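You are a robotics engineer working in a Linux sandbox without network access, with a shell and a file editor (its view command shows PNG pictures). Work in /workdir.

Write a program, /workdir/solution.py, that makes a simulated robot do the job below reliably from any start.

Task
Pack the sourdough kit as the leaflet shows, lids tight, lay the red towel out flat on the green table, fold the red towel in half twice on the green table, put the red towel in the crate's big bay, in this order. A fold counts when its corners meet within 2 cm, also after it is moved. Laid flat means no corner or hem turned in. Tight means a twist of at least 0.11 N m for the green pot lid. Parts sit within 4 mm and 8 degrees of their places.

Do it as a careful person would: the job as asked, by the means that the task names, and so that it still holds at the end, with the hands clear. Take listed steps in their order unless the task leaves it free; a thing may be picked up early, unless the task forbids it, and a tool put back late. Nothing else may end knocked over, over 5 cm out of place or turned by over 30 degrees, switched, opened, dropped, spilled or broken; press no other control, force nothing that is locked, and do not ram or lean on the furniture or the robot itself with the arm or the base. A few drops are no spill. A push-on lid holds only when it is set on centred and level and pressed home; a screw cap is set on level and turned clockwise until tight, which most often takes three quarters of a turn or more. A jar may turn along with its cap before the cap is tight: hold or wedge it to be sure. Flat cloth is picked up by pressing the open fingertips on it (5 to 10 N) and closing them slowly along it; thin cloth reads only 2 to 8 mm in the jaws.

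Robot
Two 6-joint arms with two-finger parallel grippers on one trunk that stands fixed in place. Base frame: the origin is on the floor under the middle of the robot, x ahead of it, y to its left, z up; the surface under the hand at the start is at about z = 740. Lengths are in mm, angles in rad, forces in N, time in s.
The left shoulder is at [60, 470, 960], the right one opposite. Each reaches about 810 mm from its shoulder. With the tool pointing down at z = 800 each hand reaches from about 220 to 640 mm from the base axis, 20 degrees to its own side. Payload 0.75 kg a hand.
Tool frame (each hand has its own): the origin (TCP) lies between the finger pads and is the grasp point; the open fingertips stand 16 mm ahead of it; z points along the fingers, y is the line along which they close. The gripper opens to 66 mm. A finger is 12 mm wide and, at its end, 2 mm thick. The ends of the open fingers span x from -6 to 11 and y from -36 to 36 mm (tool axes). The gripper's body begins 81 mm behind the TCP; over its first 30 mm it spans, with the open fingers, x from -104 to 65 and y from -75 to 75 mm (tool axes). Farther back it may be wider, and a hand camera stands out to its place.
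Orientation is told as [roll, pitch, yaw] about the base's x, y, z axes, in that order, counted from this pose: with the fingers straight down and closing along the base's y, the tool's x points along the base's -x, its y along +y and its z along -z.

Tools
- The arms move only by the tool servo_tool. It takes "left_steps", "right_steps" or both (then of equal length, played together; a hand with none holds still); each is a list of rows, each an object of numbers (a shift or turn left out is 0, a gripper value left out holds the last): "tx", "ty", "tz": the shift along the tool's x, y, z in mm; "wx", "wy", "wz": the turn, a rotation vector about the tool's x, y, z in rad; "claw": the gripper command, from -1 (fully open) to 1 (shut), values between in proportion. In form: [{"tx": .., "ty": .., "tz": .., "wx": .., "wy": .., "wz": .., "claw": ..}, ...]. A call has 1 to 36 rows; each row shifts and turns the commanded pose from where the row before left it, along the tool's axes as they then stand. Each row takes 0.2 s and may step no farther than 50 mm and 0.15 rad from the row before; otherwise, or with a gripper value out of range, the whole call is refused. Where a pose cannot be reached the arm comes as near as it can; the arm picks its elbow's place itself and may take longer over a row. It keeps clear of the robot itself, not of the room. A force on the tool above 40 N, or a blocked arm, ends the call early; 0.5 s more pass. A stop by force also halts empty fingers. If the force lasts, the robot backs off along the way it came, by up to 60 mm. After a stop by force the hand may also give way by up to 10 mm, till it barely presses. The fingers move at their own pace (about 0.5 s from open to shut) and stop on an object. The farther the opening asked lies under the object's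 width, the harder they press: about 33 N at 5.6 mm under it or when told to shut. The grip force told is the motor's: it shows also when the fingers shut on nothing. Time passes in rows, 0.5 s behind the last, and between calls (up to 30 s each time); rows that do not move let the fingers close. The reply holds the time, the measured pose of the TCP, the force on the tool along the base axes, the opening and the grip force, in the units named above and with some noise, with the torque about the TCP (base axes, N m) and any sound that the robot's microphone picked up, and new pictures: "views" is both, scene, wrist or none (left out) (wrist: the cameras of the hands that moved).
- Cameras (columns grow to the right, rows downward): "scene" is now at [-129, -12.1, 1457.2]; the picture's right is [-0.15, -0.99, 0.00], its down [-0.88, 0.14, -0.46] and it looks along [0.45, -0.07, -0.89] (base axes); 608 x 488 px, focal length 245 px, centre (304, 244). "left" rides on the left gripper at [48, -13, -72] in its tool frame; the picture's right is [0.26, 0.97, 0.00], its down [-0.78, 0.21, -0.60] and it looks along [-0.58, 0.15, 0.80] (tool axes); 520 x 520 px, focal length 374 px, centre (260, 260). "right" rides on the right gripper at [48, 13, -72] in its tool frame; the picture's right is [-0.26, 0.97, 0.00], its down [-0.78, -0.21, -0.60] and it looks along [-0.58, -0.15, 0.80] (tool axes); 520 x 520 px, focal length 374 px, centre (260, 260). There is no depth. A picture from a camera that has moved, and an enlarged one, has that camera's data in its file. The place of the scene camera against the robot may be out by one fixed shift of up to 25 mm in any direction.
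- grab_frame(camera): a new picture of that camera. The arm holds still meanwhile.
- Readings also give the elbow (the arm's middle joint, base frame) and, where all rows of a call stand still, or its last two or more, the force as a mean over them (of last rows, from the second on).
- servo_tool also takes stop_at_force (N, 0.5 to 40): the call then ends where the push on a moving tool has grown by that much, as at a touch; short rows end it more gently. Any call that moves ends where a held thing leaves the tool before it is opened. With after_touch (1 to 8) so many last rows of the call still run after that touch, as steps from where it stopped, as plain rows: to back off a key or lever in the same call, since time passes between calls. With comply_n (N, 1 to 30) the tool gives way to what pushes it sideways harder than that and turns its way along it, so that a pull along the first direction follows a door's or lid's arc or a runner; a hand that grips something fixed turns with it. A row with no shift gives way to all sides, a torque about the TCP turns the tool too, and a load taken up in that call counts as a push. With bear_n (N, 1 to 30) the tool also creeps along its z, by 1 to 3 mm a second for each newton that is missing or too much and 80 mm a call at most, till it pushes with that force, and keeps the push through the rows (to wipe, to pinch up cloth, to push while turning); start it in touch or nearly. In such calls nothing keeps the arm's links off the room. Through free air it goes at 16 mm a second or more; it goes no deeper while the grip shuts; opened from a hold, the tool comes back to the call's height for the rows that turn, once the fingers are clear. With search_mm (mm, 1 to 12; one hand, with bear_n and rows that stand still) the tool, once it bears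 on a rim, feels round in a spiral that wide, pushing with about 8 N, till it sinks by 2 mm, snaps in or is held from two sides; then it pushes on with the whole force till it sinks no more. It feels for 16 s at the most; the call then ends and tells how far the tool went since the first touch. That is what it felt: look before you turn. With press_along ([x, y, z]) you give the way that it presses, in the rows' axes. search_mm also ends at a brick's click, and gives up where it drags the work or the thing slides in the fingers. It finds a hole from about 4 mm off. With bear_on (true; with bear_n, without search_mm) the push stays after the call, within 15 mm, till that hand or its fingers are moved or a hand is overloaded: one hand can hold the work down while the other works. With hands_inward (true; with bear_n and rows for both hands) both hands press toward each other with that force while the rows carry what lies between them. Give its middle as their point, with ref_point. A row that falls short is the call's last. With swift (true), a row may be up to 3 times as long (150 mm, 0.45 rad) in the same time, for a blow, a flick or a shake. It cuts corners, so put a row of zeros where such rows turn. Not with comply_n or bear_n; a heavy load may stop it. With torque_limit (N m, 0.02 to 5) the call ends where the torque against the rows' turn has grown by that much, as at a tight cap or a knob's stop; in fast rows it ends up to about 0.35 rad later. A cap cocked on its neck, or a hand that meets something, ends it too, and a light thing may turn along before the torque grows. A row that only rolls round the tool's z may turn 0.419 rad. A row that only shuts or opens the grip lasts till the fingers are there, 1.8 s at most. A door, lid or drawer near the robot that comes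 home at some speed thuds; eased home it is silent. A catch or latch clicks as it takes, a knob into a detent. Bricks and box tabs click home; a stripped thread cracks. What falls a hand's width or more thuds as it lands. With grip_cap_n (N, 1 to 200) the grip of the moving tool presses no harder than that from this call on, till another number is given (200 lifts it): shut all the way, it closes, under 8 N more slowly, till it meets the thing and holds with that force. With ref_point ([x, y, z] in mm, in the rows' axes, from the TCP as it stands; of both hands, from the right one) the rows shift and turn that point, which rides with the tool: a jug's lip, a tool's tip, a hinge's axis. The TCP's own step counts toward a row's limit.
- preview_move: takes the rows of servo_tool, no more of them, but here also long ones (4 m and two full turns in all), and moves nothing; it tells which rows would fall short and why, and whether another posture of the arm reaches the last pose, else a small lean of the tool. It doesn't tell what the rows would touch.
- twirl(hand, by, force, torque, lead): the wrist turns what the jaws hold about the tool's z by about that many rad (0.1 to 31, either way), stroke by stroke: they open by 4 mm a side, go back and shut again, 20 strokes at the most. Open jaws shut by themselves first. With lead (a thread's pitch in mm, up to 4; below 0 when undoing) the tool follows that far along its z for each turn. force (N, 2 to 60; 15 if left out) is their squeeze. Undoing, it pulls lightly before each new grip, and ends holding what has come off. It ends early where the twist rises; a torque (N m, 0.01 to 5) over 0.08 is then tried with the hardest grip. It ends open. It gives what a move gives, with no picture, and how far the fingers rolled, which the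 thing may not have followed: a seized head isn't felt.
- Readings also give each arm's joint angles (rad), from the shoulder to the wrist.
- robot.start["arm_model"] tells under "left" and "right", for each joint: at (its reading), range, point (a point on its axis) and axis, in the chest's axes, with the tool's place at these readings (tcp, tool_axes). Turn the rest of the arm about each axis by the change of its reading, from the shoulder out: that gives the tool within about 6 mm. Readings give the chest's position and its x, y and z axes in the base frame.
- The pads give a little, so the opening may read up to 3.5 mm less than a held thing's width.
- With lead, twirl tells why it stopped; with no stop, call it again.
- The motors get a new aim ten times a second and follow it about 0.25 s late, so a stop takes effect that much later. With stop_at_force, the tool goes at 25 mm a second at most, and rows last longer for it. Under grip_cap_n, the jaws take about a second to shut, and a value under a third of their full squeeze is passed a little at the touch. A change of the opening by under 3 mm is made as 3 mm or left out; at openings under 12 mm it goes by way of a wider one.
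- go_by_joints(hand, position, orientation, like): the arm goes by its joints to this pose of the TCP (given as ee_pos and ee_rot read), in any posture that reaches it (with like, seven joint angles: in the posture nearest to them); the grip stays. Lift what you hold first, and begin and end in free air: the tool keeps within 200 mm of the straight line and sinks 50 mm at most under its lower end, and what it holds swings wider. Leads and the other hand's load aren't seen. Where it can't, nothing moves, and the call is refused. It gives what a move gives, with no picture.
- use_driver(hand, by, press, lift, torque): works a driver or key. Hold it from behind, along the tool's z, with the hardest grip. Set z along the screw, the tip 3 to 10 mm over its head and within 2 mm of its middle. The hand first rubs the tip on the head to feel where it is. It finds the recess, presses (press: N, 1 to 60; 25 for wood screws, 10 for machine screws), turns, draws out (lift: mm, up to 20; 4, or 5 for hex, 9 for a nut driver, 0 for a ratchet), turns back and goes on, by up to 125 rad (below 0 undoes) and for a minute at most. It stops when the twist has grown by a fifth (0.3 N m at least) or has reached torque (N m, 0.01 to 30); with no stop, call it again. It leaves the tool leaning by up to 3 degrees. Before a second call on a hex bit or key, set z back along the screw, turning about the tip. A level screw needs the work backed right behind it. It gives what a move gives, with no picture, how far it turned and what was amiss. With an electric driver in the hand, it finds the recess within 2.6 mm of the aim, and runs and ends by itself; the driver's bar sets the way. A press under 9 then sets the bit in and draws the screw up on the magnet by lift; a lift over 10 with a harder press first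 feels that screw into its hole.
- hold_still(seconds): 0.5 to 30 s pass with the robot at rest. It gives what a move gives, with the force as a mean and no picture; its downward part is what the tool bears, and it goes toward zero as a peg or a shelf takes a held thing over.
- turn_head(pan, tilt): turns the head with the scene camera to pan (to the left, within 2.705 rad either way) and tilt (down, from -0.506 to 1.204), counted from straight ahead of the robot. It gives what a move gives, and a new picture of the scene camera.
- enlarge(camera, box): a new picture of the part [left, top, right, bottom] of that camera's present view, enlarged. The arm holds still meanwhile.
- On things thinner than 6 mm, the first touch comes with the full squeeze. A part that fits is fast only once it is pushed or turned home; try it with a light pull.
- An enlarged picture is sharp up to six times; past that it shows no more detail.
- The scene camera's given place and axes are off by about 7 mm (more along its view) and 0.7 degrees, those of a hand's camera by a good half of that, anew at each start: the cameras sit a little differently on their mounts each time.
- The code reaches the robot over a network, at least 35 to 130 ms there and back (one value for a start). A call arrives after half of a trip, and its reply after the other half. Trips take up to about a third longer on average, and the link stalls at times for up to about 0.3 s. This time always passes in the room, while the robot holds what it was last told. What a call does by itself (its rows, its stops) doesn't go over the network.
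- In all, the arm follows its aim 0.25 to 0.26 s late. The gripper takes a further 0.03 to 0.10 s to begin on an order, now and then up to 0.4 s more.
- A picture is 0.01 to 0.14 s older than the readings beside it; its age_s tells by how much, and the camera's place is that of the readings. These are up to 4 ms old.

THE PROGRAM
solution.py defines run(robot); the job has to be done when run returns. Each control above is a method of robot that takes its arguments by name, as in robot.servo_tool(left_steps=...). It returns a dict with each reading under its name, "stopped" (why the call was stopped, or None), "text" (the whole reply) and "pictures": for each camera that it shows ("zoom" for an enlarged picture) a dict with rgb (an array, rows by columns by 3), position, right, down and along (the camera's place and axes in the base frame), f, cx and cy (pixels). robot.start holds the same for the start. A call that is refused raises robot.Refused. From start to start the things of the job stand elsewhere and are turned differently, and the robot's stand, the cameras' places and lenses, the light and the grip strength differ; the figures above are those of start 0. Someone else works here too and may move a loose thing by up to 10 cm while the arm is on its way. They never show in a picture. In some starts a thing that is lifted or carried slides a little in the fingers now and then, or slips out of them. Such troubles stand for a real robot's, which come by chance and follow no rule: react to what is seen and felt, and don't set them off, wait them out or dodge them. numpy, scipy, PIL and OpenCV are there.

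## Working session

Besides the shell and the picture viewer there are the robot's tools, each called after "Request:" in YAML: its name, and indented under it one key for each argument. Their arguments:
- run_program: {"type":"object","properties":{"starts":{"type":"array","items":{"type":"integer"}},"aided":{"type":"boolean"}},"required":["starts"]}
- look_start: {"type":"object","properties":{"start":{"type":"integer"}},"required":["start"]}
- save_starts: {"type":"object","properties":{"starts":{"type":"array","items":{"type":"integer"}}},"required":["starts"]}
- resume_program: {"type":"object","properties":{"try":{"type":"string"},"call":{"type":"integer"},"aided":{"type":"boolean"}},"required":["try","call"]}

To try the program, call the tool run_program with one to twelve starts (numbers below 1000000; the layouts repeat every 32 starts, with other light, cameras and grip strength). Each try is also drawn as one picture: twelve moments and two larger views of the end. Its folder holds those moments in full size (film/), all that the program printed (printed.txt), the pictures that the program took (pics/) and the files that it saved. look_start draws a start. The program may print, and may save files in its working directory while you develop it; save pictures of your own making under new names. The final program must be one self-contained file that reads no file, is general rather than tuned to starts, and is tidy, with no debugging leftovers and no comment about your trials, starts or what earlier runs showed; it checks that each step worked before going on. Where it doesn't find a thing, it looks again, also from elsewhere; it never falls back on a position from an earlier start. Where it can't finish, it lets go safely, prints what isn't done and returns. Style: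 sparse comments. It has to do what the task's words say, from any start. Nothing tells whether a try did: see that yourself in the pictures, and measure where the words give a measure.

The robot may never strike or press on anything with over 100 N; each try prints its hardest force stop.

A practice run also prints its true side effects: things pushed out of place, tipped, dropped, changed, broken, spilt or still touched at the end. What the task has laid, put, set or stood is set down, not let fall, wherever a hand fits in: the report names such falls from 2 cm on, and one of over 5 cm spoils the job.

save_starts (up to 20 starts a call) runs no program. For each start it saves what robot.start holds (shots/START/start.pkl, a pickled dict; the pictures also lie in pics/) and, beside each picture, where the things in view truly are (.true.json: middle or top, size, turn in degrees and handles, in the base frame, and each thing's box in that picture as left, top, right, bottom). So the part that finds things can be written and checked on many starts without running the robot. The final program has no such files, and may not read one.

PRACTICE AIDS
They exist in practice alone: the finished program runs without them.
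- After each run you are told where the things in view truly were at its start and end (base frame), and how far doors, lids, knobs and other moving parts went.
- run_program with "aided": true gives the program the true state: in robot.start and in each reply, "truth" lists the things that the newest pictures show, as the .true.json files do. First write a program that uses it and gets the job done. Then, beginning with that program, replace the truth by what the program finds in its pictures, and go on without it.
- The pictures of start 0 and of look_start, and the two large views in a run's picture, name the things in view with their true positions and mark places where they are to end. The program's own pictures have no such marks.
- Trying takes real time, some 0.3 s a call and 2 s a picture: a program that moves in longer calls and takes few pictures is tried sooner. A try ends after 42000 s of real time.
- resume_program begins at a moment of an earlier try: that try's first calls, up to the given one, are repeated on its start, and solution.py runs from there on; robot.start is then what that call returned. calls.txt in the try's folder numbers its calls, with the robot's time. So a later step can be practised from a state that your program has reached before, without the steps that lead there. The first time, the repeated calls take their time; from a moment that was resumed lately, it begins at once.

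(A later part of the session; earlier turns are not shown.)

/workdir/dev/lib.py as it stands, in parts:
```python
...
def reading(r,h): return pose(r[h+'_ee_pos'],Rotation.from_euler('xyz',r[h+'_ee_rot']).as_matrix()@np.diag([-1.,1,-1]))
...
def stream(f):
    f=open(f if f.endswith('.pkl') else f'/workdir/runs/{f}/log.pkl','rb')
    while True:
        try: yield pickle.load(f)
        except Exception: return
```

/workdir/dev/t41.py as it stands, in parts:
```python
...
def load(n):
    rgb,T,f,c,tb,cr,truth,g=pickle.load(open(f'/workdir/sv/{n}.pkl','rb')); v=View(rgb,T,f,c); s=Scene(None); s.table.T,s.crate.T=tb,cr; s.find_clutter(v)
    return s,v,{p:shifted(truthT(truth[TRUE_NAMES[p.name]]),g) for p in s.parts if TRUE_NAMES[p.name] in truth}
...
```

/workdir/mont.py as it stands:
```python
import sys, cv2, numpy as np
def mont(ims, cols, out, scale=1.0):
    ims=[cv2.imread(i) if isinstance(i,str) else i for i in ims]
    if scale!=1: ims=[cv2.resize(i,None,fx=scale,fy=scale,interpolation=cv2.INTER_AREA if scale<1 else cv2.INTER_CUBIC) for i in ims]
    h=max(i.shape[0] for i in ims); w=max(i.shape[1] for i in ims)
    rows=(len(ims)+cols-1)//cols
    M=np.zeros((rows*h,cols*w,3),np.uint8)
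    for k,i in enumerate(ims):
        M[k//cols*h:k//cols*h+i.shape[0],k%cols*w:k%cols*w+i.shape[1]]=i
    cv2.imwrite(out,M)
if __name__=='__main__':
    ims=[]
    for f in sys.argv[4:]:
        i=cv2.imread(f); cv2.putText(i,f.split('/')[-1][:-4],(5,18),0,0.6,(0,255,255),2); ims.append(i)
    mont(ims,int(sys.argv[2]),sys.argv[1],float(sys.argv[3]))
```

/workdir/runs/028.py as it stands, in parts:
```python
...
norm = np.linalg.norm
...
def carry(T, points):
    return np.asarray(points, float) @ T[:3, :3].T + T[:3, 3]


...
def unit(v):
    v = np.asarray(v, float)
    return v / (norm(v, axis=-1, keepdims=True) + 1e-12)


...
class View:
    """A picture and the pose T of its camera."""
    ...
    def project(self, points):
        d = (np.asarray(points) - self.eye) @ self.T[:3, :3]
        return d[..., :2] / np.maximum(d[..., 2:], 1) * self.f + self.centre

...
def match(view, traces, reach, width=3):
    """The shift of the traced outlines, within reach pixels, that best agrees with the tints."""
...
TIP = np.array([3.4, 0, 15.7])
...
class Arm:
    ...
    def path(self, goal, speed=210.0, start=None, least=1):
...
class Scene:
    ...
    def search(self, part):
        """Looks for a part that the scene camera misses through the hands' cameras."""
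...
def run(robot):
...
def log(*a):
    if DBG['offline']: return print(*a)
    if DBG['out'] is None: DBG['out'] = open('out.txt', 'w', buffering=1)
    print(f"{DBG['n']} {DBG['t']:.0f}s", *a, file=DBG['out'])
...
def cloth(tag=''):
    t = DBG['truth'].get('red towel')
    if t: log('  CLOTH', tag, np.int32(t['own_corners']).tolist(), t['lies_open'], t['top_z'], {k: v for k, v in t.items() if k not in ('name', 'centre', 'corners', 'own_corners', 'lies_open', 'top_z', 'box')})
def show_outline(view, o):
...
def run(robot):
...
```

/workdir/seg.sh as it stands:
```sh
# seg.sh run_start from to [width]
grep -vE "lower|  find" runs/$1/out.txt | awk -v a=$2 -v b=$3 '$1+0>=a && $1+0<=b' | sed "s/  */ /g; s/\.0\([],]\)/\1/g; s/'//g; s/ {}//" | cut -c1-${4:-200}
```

View /workdir/v/a.png

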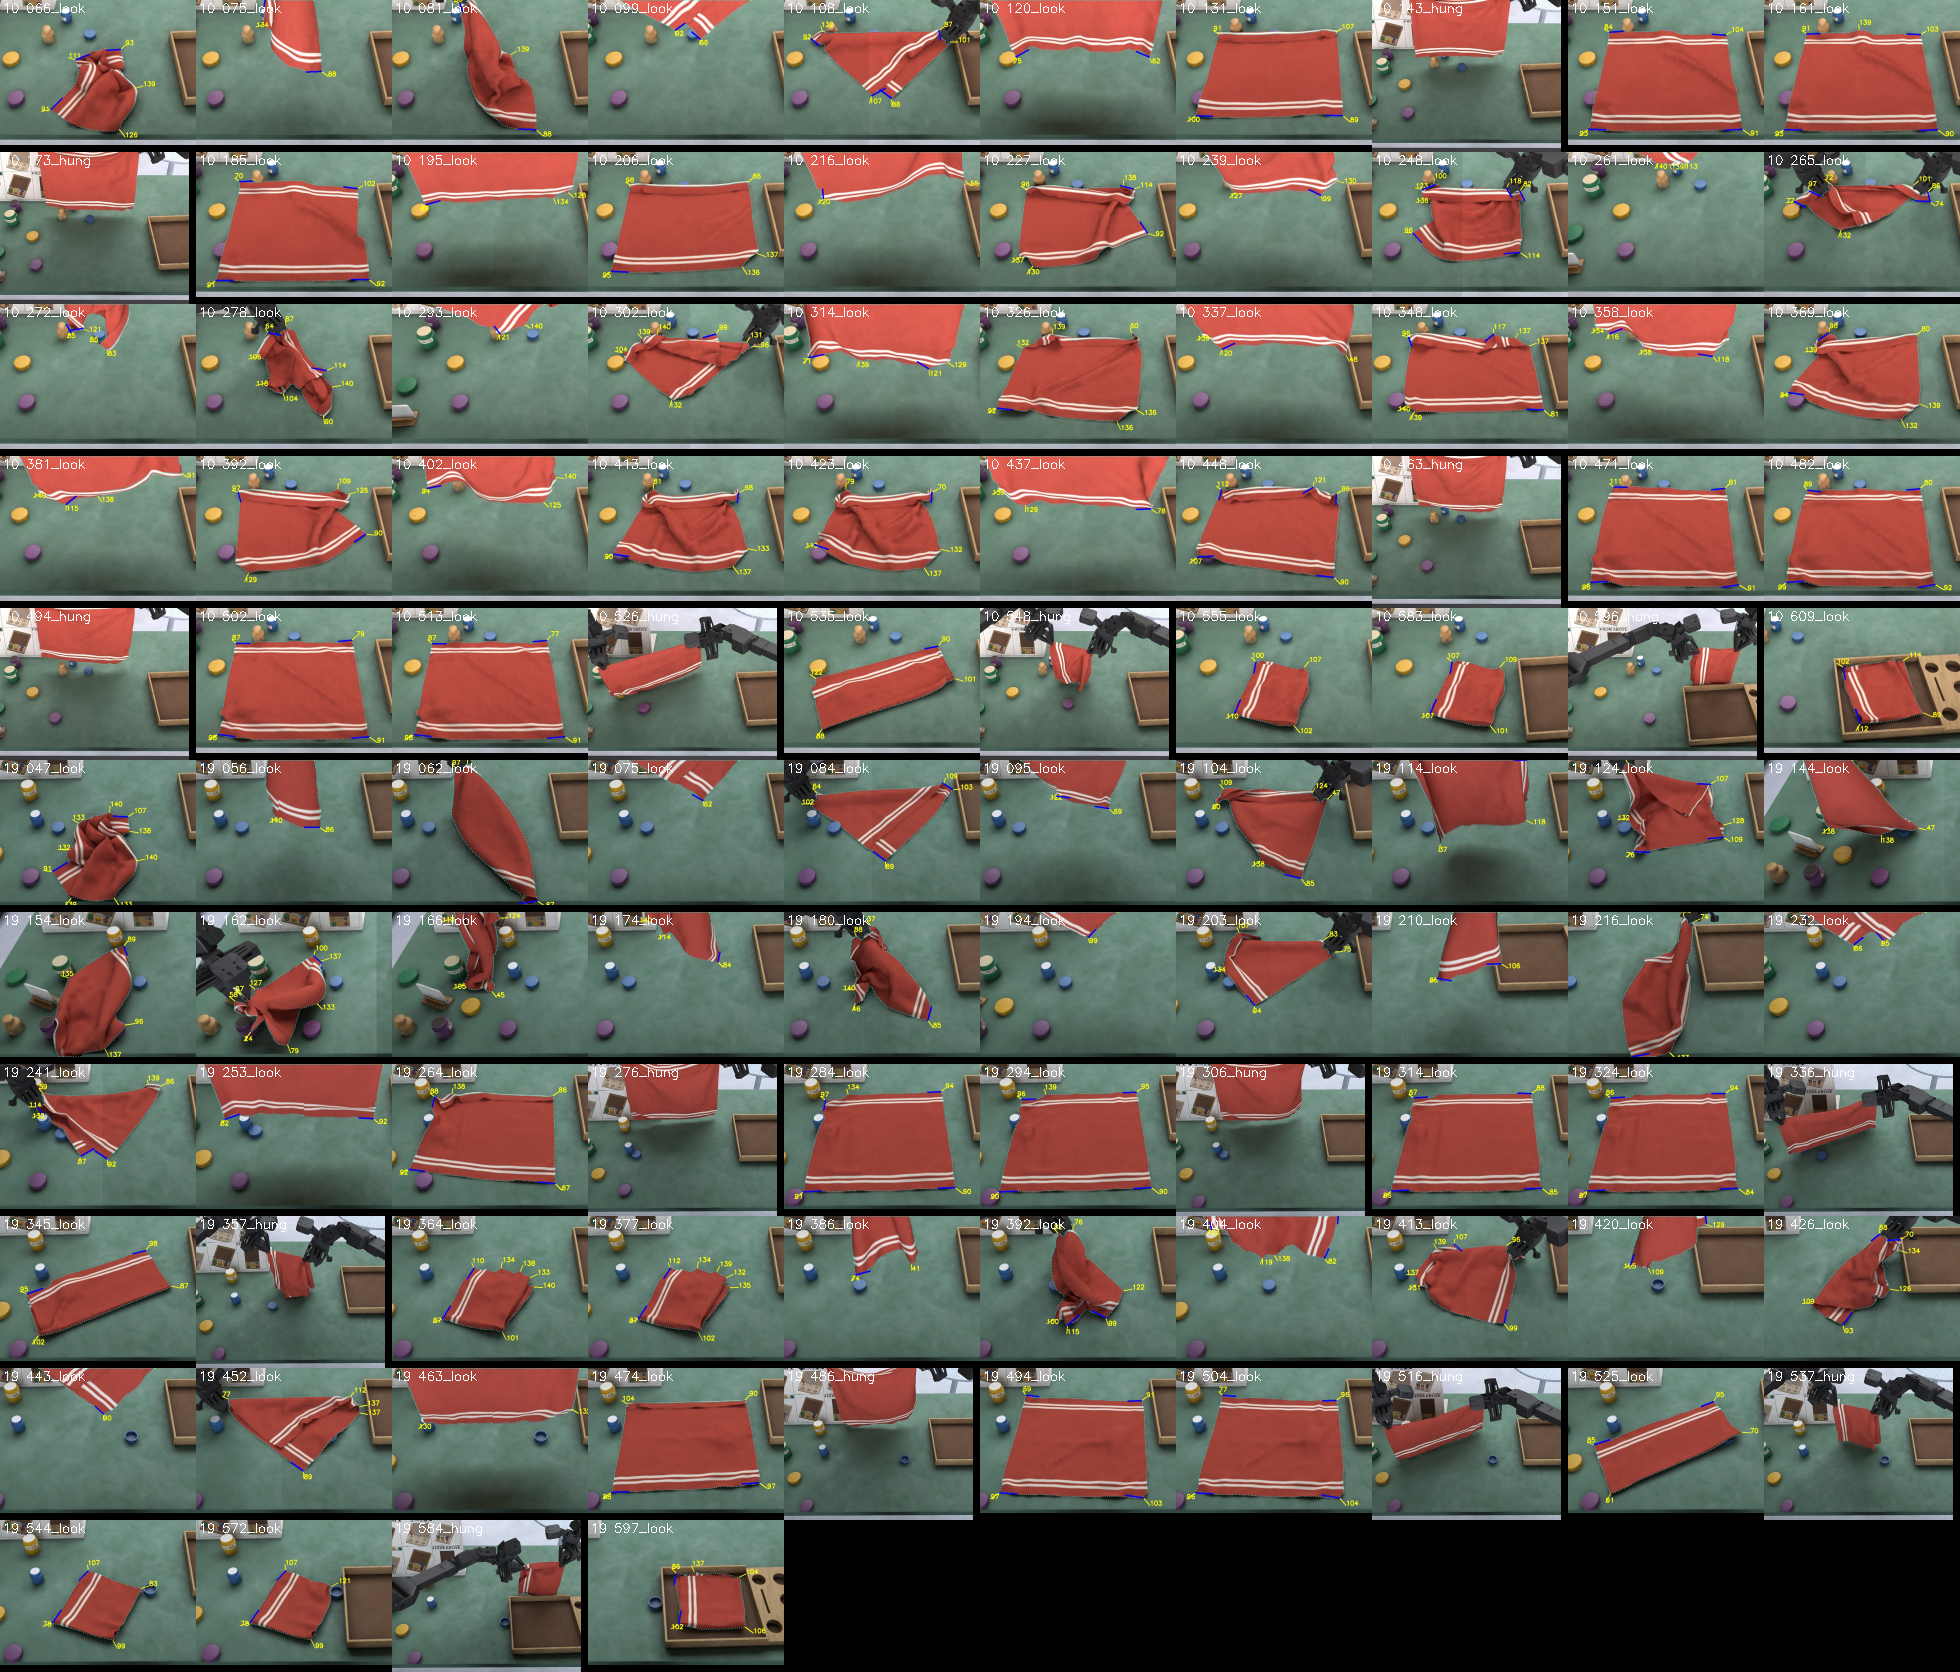

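```bash
cd /workdir; cat dev/lib.py; cat > dev/t50.py <<'E'
# crops around own corner k: t50.py run_start corner from to
from lib import *
import glob,re,sys,pickle
def crops(run,k,lo,hi):
    T=[];last=None
    for f in sorted(glob.glob(f'../runs/{run}/v*.pkl')):
        n=int(re.search(r'v(\d+)',f[-9:]).group(1))
        if not lo<=n<=hi: continue
        png,C,fo,c,t,g=pickle.load(open(f,'rb'))
        if not t: continue
        P=np.array(t['own_corners'][k],float)
        if last is not None and norm(P-last)<3: continue
        last=P
        v=View(cv2.imdecode(png,1),C,fo,c); u=v.project(P+g)
        s=fo/norm(P-v.eye)
        if not(0<u[0]<v.size[0] and 0<u[1]<v.size[1]): continue
        z=240/(130*s)
        I=cv2.warpAffine(np.uint8(v.rgb[...,::-1]),np.array([[z,0,120-z*u[0]],[0,z,120-z*u[1]]]),(240,240),flags=cv2.INTER_CUBIC)
        I=np.uint8(np.clip(I*(200/np.percentile(I[...,2],90)),0,255))
        cv2.circle(I,(120,120),4,(0,255,255),1); cv2.putText(I,f'{run[9:]}:{n} z{P[2]-740:.0f}',(2,14),0,.5,(255,255,255),1); T.append(I)
    return T
T=[]
a=sys.argv[1:]
for i in range(0,len(a),4): T+=crops(a[i],int(a[i+1]),int(a[i+2]),int(a[i+3]))
T+=[0*T[0]]*(-len(T)%8)
cv2.imwrite('../v/a.png',np.vstack([np.hstack(T[i:i+8]) for i in range(0,len(T),8)]))
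E
bash seg.sh 028_start5 1068 1253 200 | grep "CLOTH\|pinch" | uniq -f2 | head -50
```

```text
import os,sys,glob,json,pickle,time
sys.path.insert(0,'/workdir')
from mont import mont
for f in sorted(glob.glob('/workdir/src/*.py'))+['/workdir/dev/dbg.py']: exec(compile(open(f).read(),f,'exec'))
np.set_printoptions(precision=2,suppress=True,linewidth=200)
def pic(f):
    j=json.load(open(f[:-4]+'.json')); j['rgb']=cv2.imread(f)[:,:,::-1].copy(); return j
def vw(f):
    j=pic(f); return View(j['rgb'],camera_pose(j),j['f'],(j['cx'],j['cy']))
def tw(g): return g*[1,1,1,1/DEG,1/DEG,1/DEG]
def reading(r,h): return pose(r[h+'_ee_pos'],Rotation.from_euler('xyz',r[h+'_ee_rot']).as_matrix()@np.diag([-1.,1,-1]))
def truthT(t):
    if 'top' in t: return standing(t['top'])
    return standing(t['centre'],t['yaw']*DEG,t['foot_top_z'][0])
DBG['offline']=True
def stream(f):
    f=open(f if f.endswith('.pkl') else f'/workdir/runs/{f}/log.pkl','rb')
    while True:
        try: yield pickle.load(f)
        except Exception: return
1068 1422s CLOTH [[382, 221, 874], [408, 162, 1148], [444, -131, 1153], [437, -135, 881]] 0.11 1183.0
1072 1430s CLOTH [[319, 242, 751], [588, 163, 761], [610, -127, 770], [336, -141, 754]] 0.77 802.0
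1077 1437s CLOTH [[320, 242, 751], [579, 168, 742], [611, -160, 741], [336, -141, 754]] 0.79 768.0
1087 1449s pinch left [359. 209.2 742. ] lean 0 [ 0.9 0.7 -0.4] 2.6 50.0
1087 1449s pinch right [371.8 -93.2 742. ] lean 0 [-0.9 2. -1. ] 2.6 50.0
1092 1458s CLOTH hung [[652, 187, 1056], [652, 204, 796], [721, -160, 787], [660, -137, 1043]] 0.16 1089.0
1094 1462s CLOTH laid [[318, 188, 741], [539, 186, 741], [619, -161, 743], [309, -139, 741]] 0.82 771.0
1100 1471s CLOTH [[271, 223, 741], [539, 186, 741], [619, -162, 744], [271, -171, 747]] 0.92 765.0
1112 1483s pinch left [301.9 184.1 742. ] lean 0 [-1. 0.2 -0.5] 10.2 50.0
1112 1483s pinch right [ 304.1 -123.1 742. ] lean 0 [ 0.8 1.4 -1.2] 2.6 50.0
1117 1492s CLOTH hung [[653, 188, 1060], [643, 175, 783], [757, -166, 799], [646, -141, 1060]] 0.17 1085.0
1119 1496s CLOTH laid [[318, 194, 741], [587, 169, 741], [613, -184, 742], [310, -138, 753]] 0.88 778.0
1125 1505s CLOTH [[278, 223, 741], [587, 169, 741], [613, -184, 742], [269, -164, 746]] 0.95 754.0
1134 1521s CLOTH [[278, 223, 741], [588, 170, 741], [612, -182, 741], [269, -164, 746]] 0.96 753.0
1141 1532s pinch left [318.2 200.6 742. ] lean 0 [-1.8 -2.5 -0.5] 2.6 50.0
1141 1532s pinch right [ 313.8 -138.9 742. ] lean 0 [-3.8 -0.6 -0.7] 3.0 50.0
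1148 1539s CLOTH [[409, 216, 1152], [396, 183, 890], [407, -184, 869], [410, -154, 1152]] 0.1 1178.0
1152 1548s CLOTH [[581, 215, 752], [333, 192, 760], [299, -170, 743], [579, -146, 751]] 0.85 779.0
1157 1555s CLOTH [[600, 217, 753], [333, 191, 760], [300, -170, 743], [570, -150, 748]] 0.9 760.0
1164 1567s pinch left [358.7 172.8 742. ] lean 0 [-2.1 -3.8 0.3] 2.3 50.0
1164 1567s pinch right [ 343.2 -142.4 742. ] lean 0 [-0.6 -0.4 -0.8] 2.6 50.0
1171 1575s CLOTH [[439, 227, 856], [415, 181, 1161], [417, -150, 1144], [449, -153, 860]] 0.09 1176.0
1175 1584s CLOTH [[357, 217, 741], [592, 181, 767], [579, -142, 749], [314, -162, 745]] 0.82 778.0
1180 1591s CLOTH [[357, 217, 741], [591, 176, 763], [609, -159, 759], [314, -162, 745]] 0.87 769.0
1187 1603s pinch left [340.7 174.2 742. ] lean 0 [-0.1 1.4 0.5] 5.0 50.0
1187 1603s pinch right [ 356. -132.2 742. ] lean 0 [-4.3 3.6 -1.2] 3.3 50.0
1194 1610s CLOTH [[438, 179, 1142], [432, 206, 905], [432, -154, 854], [413, -141, 1145]] 0.11 1169.0
1198 1619s CLOTH [[598, 175, 752], [383, 218, 759], [329, -134, 741], [576, -136, 751]] 0.74 780.0
1203 1626s CLOTH [[604, 189, 743], [383, 218, 759], [328, -134, 741], [575, -118, 750]] 0.77 770.0
1210 1639s pinch left [394.2 191.4 742. ] lean 0 [-0.4 -1.4 -0.5] 2.3 50.0
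1210 1639s pinch right [ 371.5 -109.2 742. ] lean 0 [-3.3 2.1 -0.7] 2.3 50.0
1217 1647s CLOTH [[444, 205, 875], [402, 185, 1160], [430, -142, 1118], [445, -161, 877]] 0.1 1170.0
1221 1655s CLOTH [[347, 189, 741], [565, 181, 766], [583, -137, 742], [355, -187, 750]] 0.78 779.0
1226 1663s CLOTH [[347, 189, 741], [581, 184, 762], [593, -143, 742], [355, -187, 750]] 0.81 772.0
1236 1675s pinch left [372.7 165. 742. ] lean 0 [-0.2 -1.1 0.1] 2.6 50.0
1236 1675s pinch right [ 388.6 -138.5 742. ] lean 0 [-0.5 -3.7 -1.1] 2.6 50.0
1241 1684s CLOTH hung [[659, 156, 1045], [625, 218, 839], [705, -141, 800], [649, -138, 1053]] 0.18 1087.0
1243 1688s CLOTH laid [[327, 160, 747], [508, 204, 741], [594, -143, 746], [314, -133, 741]] 0.78 777.0
1249 1697s CLOTH [[301, 206, 741], [514, 210, 741], [590, -140, 746], [261, -158, 749]] 0.87 765.0
```

```bash
cd /workdir; bash seg.sh 028_start10 185 470 200 | grep "CLOTH" | uniq -f2 | head -8;  bash seg.sh 028_start11 1149 1330 200 | grep "CLOTH" | uniq -f2 | head -8; cd dev; python3 t50.py 028_start5 1 1068 1253 028_start10 3 185 470 028_start10 1 185 350
```

```text
185 262s CLOTH [[270, -108, 743], [596, -101, 741], [605, 283, 766], [266, 285, 742]] 0.95 769.0
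195 279s CLOTH [[412, -93, 1136], [468, -106, 857], [431, 277, 850], [414, 266, 1145]] 0.1 1173.0
199 288s CLOTH [[559, -88, 742], [355, -84, 741], [291, 273, 742], [571, 257, 742]] 0.83 771.0
204 296s CLOTH [[592, -113, 745], [355, -84, 741], [293, 272, 742], [572, 267, 743]] 0.85 768.0
216 315s CLOTH [[442, -127, 926], [433, -60, 1132], [413, 255, 1144], [441, 230, 853]] 0.16 1179.0
220 324s CLOTH [[437, -99, 741], [575, -53, 741], [566, 245, 743], [346, 207, 741]] 0.63 777.0
225 333s CLOTH [[437, -99, 741], [568, -55, 741], [564, 245, 742], [346, 207, 741]] 0.63 776.0
239 353s CLOTH [[411, -57, 1113], [439, -92, 923], [523, 231, 909], [418, 239, 1169]] 0.16 1179.0
1149 1523s CLOTH [[600, 177, 762], [335, 136, 741], [415, -210, 741], [545, -99, 742]] 0.6 778.0
1154 1532s CLOTH [[622, 170, 741], [335, 136, 741], [415, -211, 741], [545, -99, 742]] 0.66 773.0
1167 1552s CLOTH [[415, 215, 857], [436, 204, 1146], [432, -146, 1146], [482, -140, 859]] 0.09 1181.0
1171 1560s CLOTH [[328, 212, 741], [593, 204, 759], [592, -142, 766], [402, -128, 741]] 0.74 803.0
1177 1570s CLOTH [[328, 212, 741], [592, 207, 743], [583, -138, 742], [402, -128, 741]] 0.8 773.0
1189 1589s CLOTH [[433, 194, 1154], [465, 178, 855], [453, -185, 870], [426, -146, 1138]] 0.09 1184.0
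1193 1598s CLOTH [[589, 194, 749], [303, 188, 741], [316, -198, 743], [579, -144, 743]] 0.84 781.0
1198 1606s CLOTH [[599, 204, 742], [303, 188, 741], [316, -198, 743], [584, -148, 742]] 0.87 765.0
```

View /workdir/v/a.png

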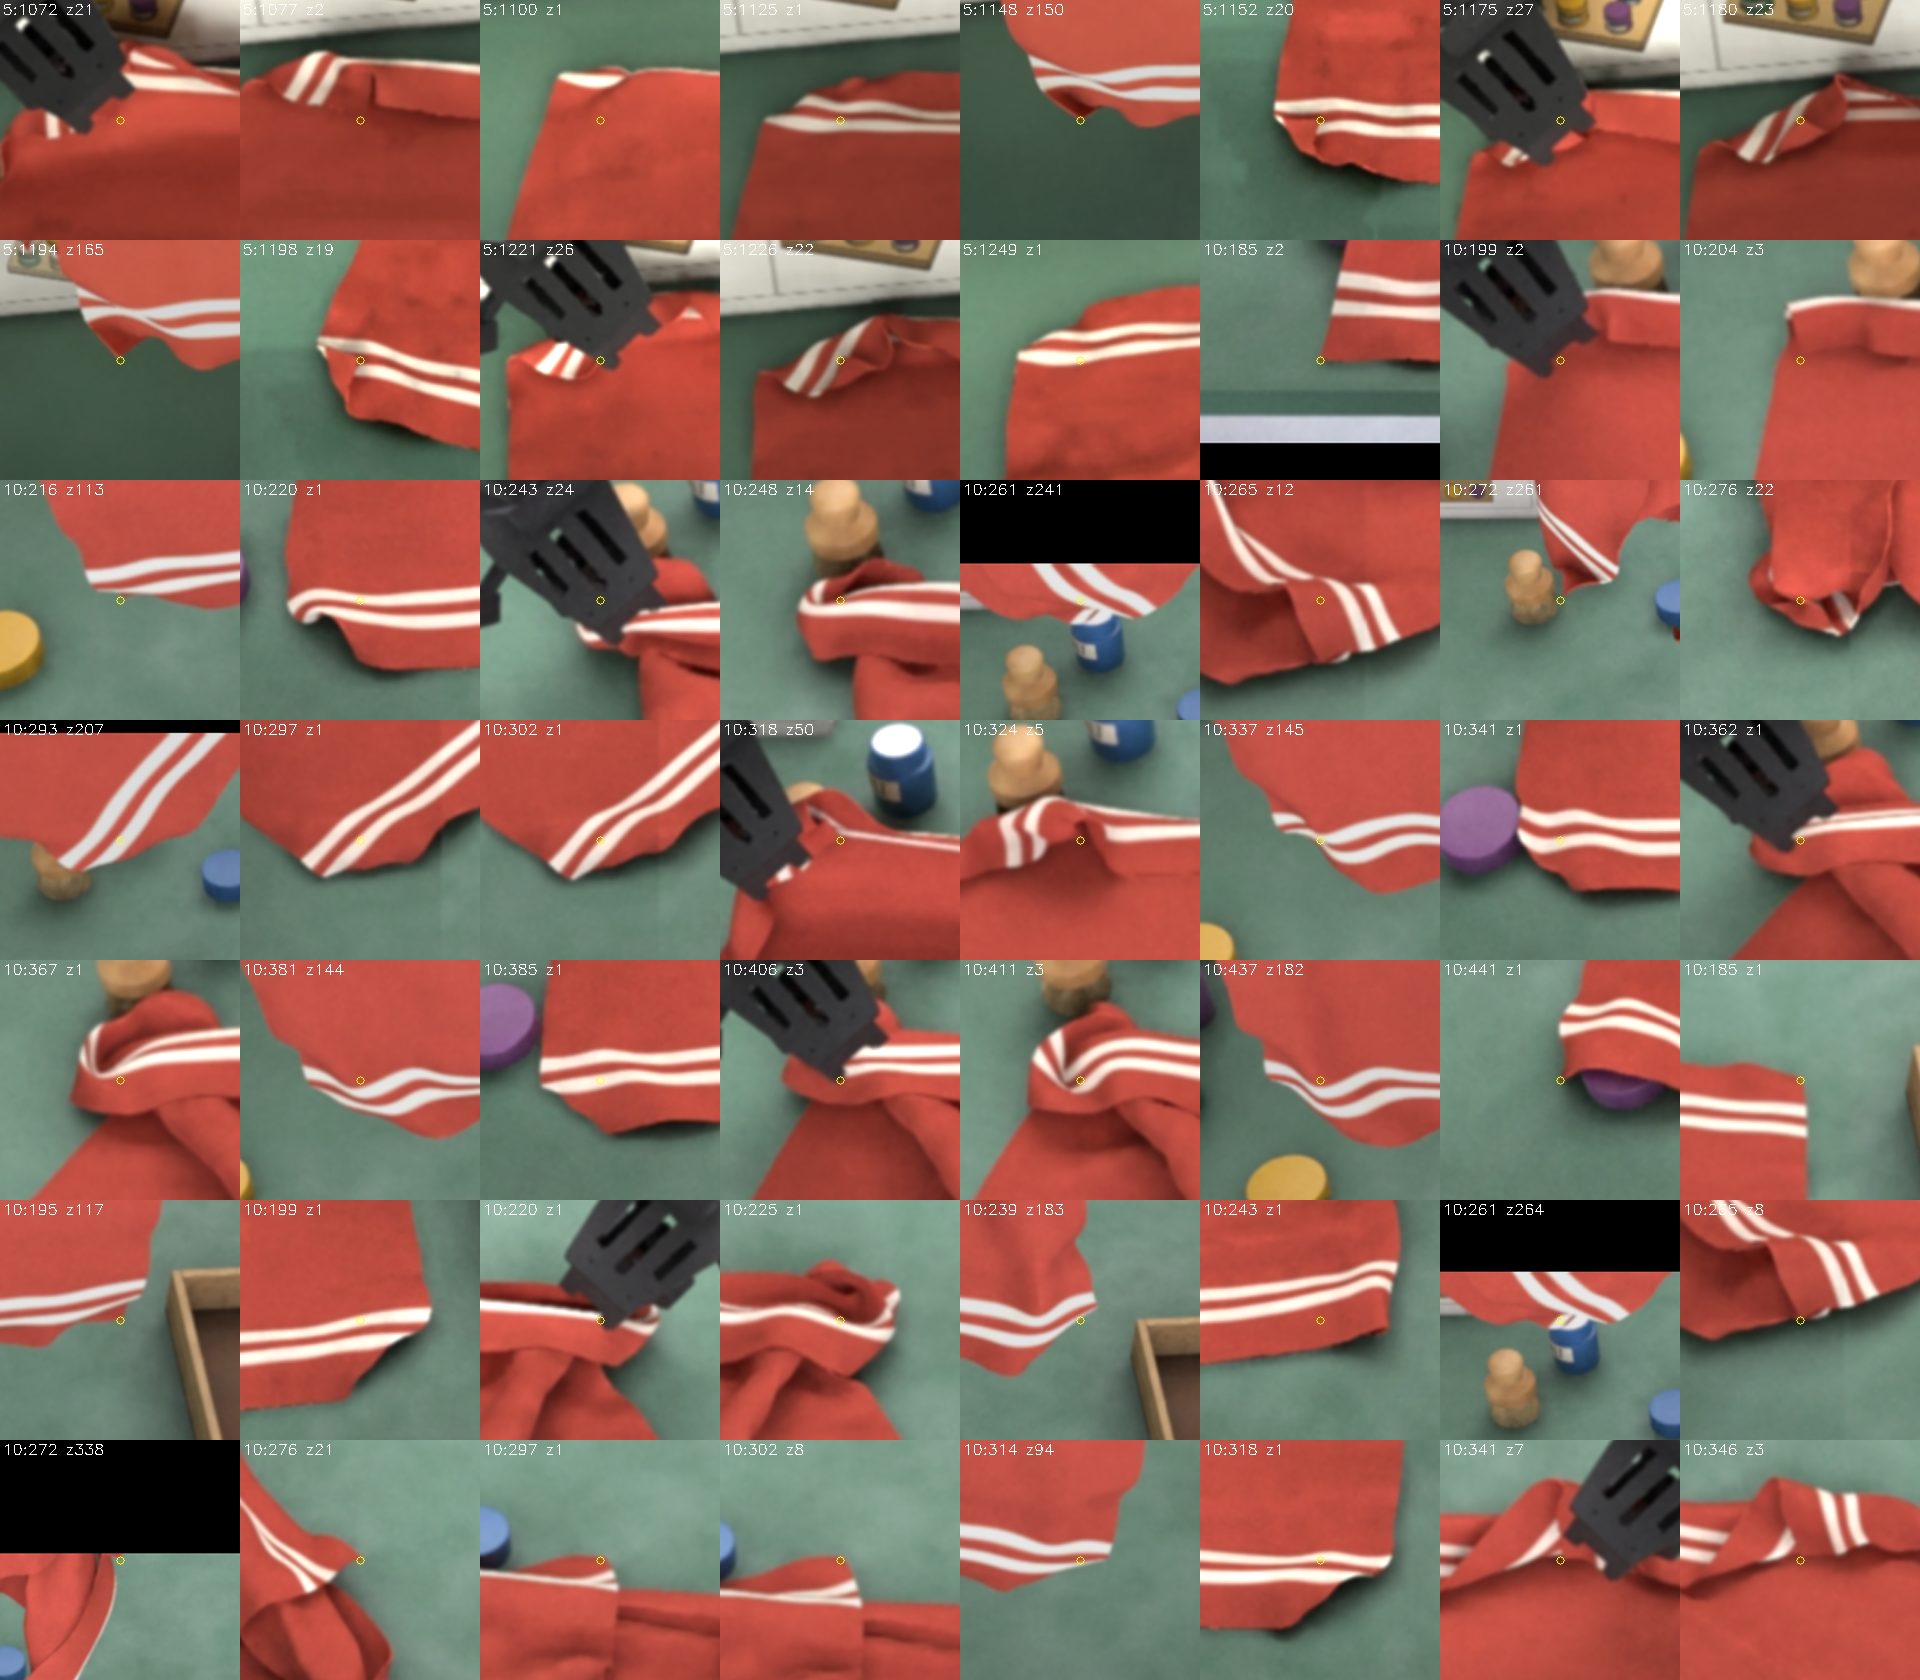

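```bash
cd /workdir; ls runs/*.py | tr '\n' ' '; ls -d runs/0[12]*_start* | sed 's/runs.//; s/_start/ /' | awk '{a[$1]=a[$1]" "$2} END{for(k in a) print k, a[k]}' | sort; grep -l swift dev/*.py runs/*.py; which gcc cc g++ clang tcc; python3 -c "import numba" ; ls dev | tr '\n' ' '
```

```text
runs/013.py runs/014.py runs/015.py runs/019.py runs/021.py runs/028.py 010  12 2 6
011  2 6
012  2 6
013  0 12 2 6
014  0 10 11 15 22 25 3 8
015  0 10 11 15 22 25 8
016  22
017  22
018  22
019  0 1 10 2 22 4 5 8
020  4
021  0 1 10 11 15 2 22 25 3 4 5 8
022  1
023  1
024  10
025  10
026  10
027  10
028  0 1 10 11 13 14 19 20 24 25 31 5
70_towel_021.py 75_fold_026.py an1.py base0.py cal_1.pkl cal_11.pkl col0.py crate0.py crate1.py dbg.py err0.pkl err5.pkl fin0.py geo0.py h1.py h2.py h3.py holds.pkl ident.py kin0.py kmock.py lib.py mock.py packed.pkl plan_pic.py replay.py src_027 state.py t1.py t10.py t11.py t12.py t13.py t14.py t15.py t16.py t17.py t18.py t19.py t2.py t20.py t21.py t22.py t23.py t24.py t25.py t26.py t27.py t28.py t29.py t3.py t30.py t31.py t32.py t33.py t34.py t35.py t36.py t37.py t38.py t4.py t40.py t41.py t42.py t43.py t44.py t45.py t5.py t50.py t6.py t7.py t8.py t9.py tl.py tm.py vis0.py vv.py x1.py x2.py x3.py x4.py x5.py x6.py x7.py x8.py x9.py which: no gcc in (/usr/local/sbin:/usr/local/bin:/usr/sbin:/usr/bin:/sbin:/bin)
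which: no cc in (/usr/local/sbin:/usr/local/bin:/usr/sbin:/usr/bin:/sbin:/bin)
which: no g++ in (/usr/local/sbin:/usr/local/bin:/usr/sbin:/usr/bin:/sbin:/bin)
which: no clang in (/usr/local/sbin:/usr/local/bin:/usr/sbin:/usr/bin:/sbin:/bin)
which: no tcc in (/usr/local/sbin:/usr/local/bin:/usr/sbin:/usr/bin:/sbin:/bin)
Traceback (most recent call last):
  File "<string>", line 1, in <module>
    import numba
ModuleNotFoundError: No module named 'numba'
```

```bash
cd /workdir; cat > dev/t51.py <<'E'
# folded states seen in looks
from lib import *
import re,ast
for d in sorted(glob.glob('../runs/0[12]*_start*')):
    if not os.path.exists(d+'/out.txt'): continue
    out=[];last=None
    for l in open(d+'/out.txt'):
        m=re.match(r'(\d+) (\d+)s +CLOTH (\w*) *(\[\[.*?\]\]) ([\d.]+) ([\d.]+)',l)
        if not m or m.group(3) in('hung','laid'): continue
        C=np.array(ast.literal_eval(m.group(4)),float); op=float(m.group(5)); top=float(m.group(6))
        if top>800: continue
        g=[norm(C[a]-C[b]) for a,b in((0,1),(3,2),(0,3),(1,2))]
        if last is not None and np.abs(C-last).max()<3: continue
        last=C
        if max(g[:2])<90 and op>.42 and min(g[2:])>300: out.append('%s:H(%d,%d)'%(m.group(1),*g[:2]))
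        elif max(g)<110 and op>.19: out.append('%s:Q(%d,%d,%d,%d)'%(m.group(1),*g))
    if out: print(d[8:].replace('_start','/'),' '.join(out))
E
cd dev; python3 t51.py
```

```text
018/22 51:H(17,30) 77:Q(9,7,23,37) 83:Q(9,7,23,37)
021/1 175:H(5,13) 194:Q(46,20,53,13) 198:Q(88,25,47,73)
021/10 183:H(12,9) 201:Q(29,37,16,38) 205:Q(10,42,11,29) 210:Q(10,42,11,29) 220:Q(25,44,18,64)
021/3 186:H(20,10) 190:H(19,11) 204:Q(33,26,9,42) 208:Q(36,31,7,52) 223:Q(46,56,32,77)
021/5 302:H(25,19) 306:H(23,19) 320:Q(44,19,81,32) 324:Q(73,18,104,31) 340:Q(54,24,45,55) 345:Q(57,26,46,57)
023/1 21:H(20,41) 26:H(20,41)
025/10 25:H(24,53)
027/10 32:H(6,6) 53:Q(5,29,5,32) 121:Q(18,42,30,51)
028/10 533:H(25,30) 555:Q(31,17,15,37) 609:Q(42,6,15,51)
028/11 1359:H(12,16) 1375:H(13,13) 1389:H(11,14)
028/19 343:H(9,8) 364:Q(107,93,25,25) 523:H(30,18) 544:Q(27,12,30,34) 597:Q(37,13,20,46)
028/5 973:H(7,10)
```

```bash
cd /workdir; cat > dev/t52.py <<'E'
# hanging corner offsets relative to the hands' line: (along, behind, below) per own corner
from lib import *
import re,ast
for d in sorted(glob.glob('../runs/02[78]*_start*')):
    R=[r for _,_,r,_ in stream(d+'/log.pkl')]
    for l in open(d+'/out.txt'):
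        m=re.match(r'(\d+) (\d+)s +CLOTH (hung|laid) *(\[\[.*?\]\]) ([\d.]+) ([\d.]+)',l)
        if not m: continue
        r=R[int(m.group(1))-2]
        C=np.array(ast.literal_eval(m.group(4)),float)
        a,b=(carry(reading(r,h),TIP) for h in('left','right')); u=unit((a-b)*[1,1,0]); w=np.cross(u,Z); mid=(a+b)/2
        L=np.int32(np.c_[(C-mid)@u,(C-mid)@w,C[:,2]-740])
        if m.group(3)=='hung':
            kind='lay' if mid[2]>1000 else 'f1' if norm(a-b)>250 else 'f2'
            if kind!='lay': print(d[8:].replace('_start','/'),m.group(1),kind,'h%d'%(mid[2]-740),' '.join('%d,%d,%d'%tuple(x) for x in L),end='')
        elif kind!='lay': print('  ->',' '.join('%d,%d,%d'%tuple(x) for x in L))
    print()
E
cd dev; python3 t52.py | grep .
```

```text
027/10 25 f1 h176 -186,11,13 -193,21,27 192,5,16 197,-11,13  -> -198,153,1 -193,158,4 195,162,2 198,157,1
027/10 46 f2 h196 76,-5,11 74,8,19 77,-42,20 78,-21,13  -> 75,182,3 77,179,6 80,148,1 75,177,1
027/10 113 f2 h168 70,8,35 77,33,39 105,-17,6 66,0,7  -> 55,153,15 67,150,9 98,113,6 61,133,6
028/10 526 f1 h173 -207,17,25 -181,46,47 197,2,25 172,20,16  -> -212,132,6 -191,127,20 195,145,1 176,167,6
028/10 548 f2 h195 82,27,16 73,53,53 50,-12,2 79,-9,17  -> 80,181,3 83,156,24 56,162,1 67,176,5
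028/10 596 f2 h185 90,32,12 86,59,61 86,-4,6 91,-1,14  -> 92,172,8 105,138,29 79,175,6 76,175,12
028/11 1352 f1 h173 196,13,25 186,4,17 -204,12,19 -188,39,29  -> 201,147,7 190,151,2 -202,149,8 -187,152,7
028/19 336 f1 h176 -191,44,26 -184,-12,14 198,-14,27 181,17,36  -> -197,156,3 -193,148,1 195,140,1 192,148,2
028/19 357 f2 h200 74,25,20 -11,-10,1 10,-32,1 67,-7,16  -> 79,177,1 -24,200,1 0,202,1 79,151,1
028/19 516 f1 h178 -184,39,24 -186,-2,26 198,-10,11 193,37,38  -> -188,161,4 -177,133,1 198,150,1 198,146,20
028/19 537 f2 h199 66,30,21 50,1,19 81,-6,10 76,-27,21  -> 57,173,21 38,167,3 72,171,2 77,160,1
028/19 584 f2 h169 65,48,37 46,13,23 85,17,10 85,-11,29  -> 69,146,16 32,157,9 78,164,10 84,153,6
028/5 966 f1 h175 -192,2,16 -195,33,28 193,29,14 194,12,11  -> -199,152,1 -198,155,6 193,159,11 195,153,2
028/5 990 f2 h199 -43,-1,1 86,31,28 82,-29,21 -22,-54,1  -> -16,214,23 71,173,20 95,138,15 -29,145,1
```

```bash
cd /workdir; python3 - <<'E'
import cv2,numpy as np
T=[]
for f in ['027_start10/s0025_hung','028_start19/s0516_hung','028_start19/s0525_look','027_start10/s0046_hung','027_start10/s0048_laid','027_start10/s0053_look','028_start19/s0537_hung','028_start19/s0544_look','028_start19/s0584_hung','028_start19/s0597_look','028_start5/s0990_hung','028_start5/s0997_look']:
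    I=cv2.imread(f'runs/{f}.jpg').astype(int); m=(I[...,2]>1.6*I[...,1])&(I[...,2]>1.7*I[...,0])&(I[...,2]>80)&(I[...,1]<1.3*I[...,0]+5)
    m=cv2.morphologyEx(np.uint8(m),cv2.MORPH_OPEN,np.ones((7,7)))
    ys,xs=np.nonzero(m); cx,cy=(xs.min()+xs.max())/2,(ys.min()+ys.max())/2; z=min(440/(np.ptp(xs)+40),340/(np.ptp(ys)+40))
    J=cv2.warpAffine(np.uint8(I),np.array([[z,0,220-z*cx],[0,z,170-z*cy]]),(440,340),flags=cv2.INTER_CUBIC); cv2.putText(J,f,(2,14),0,.5,(255,255,255),1); T.append(J)
cv2.imwrite('v/a.png',np.vstack([np.hstack(T[i:i+4]) for i in range(0,12,4)]))
E
```

```text
(no output)
```

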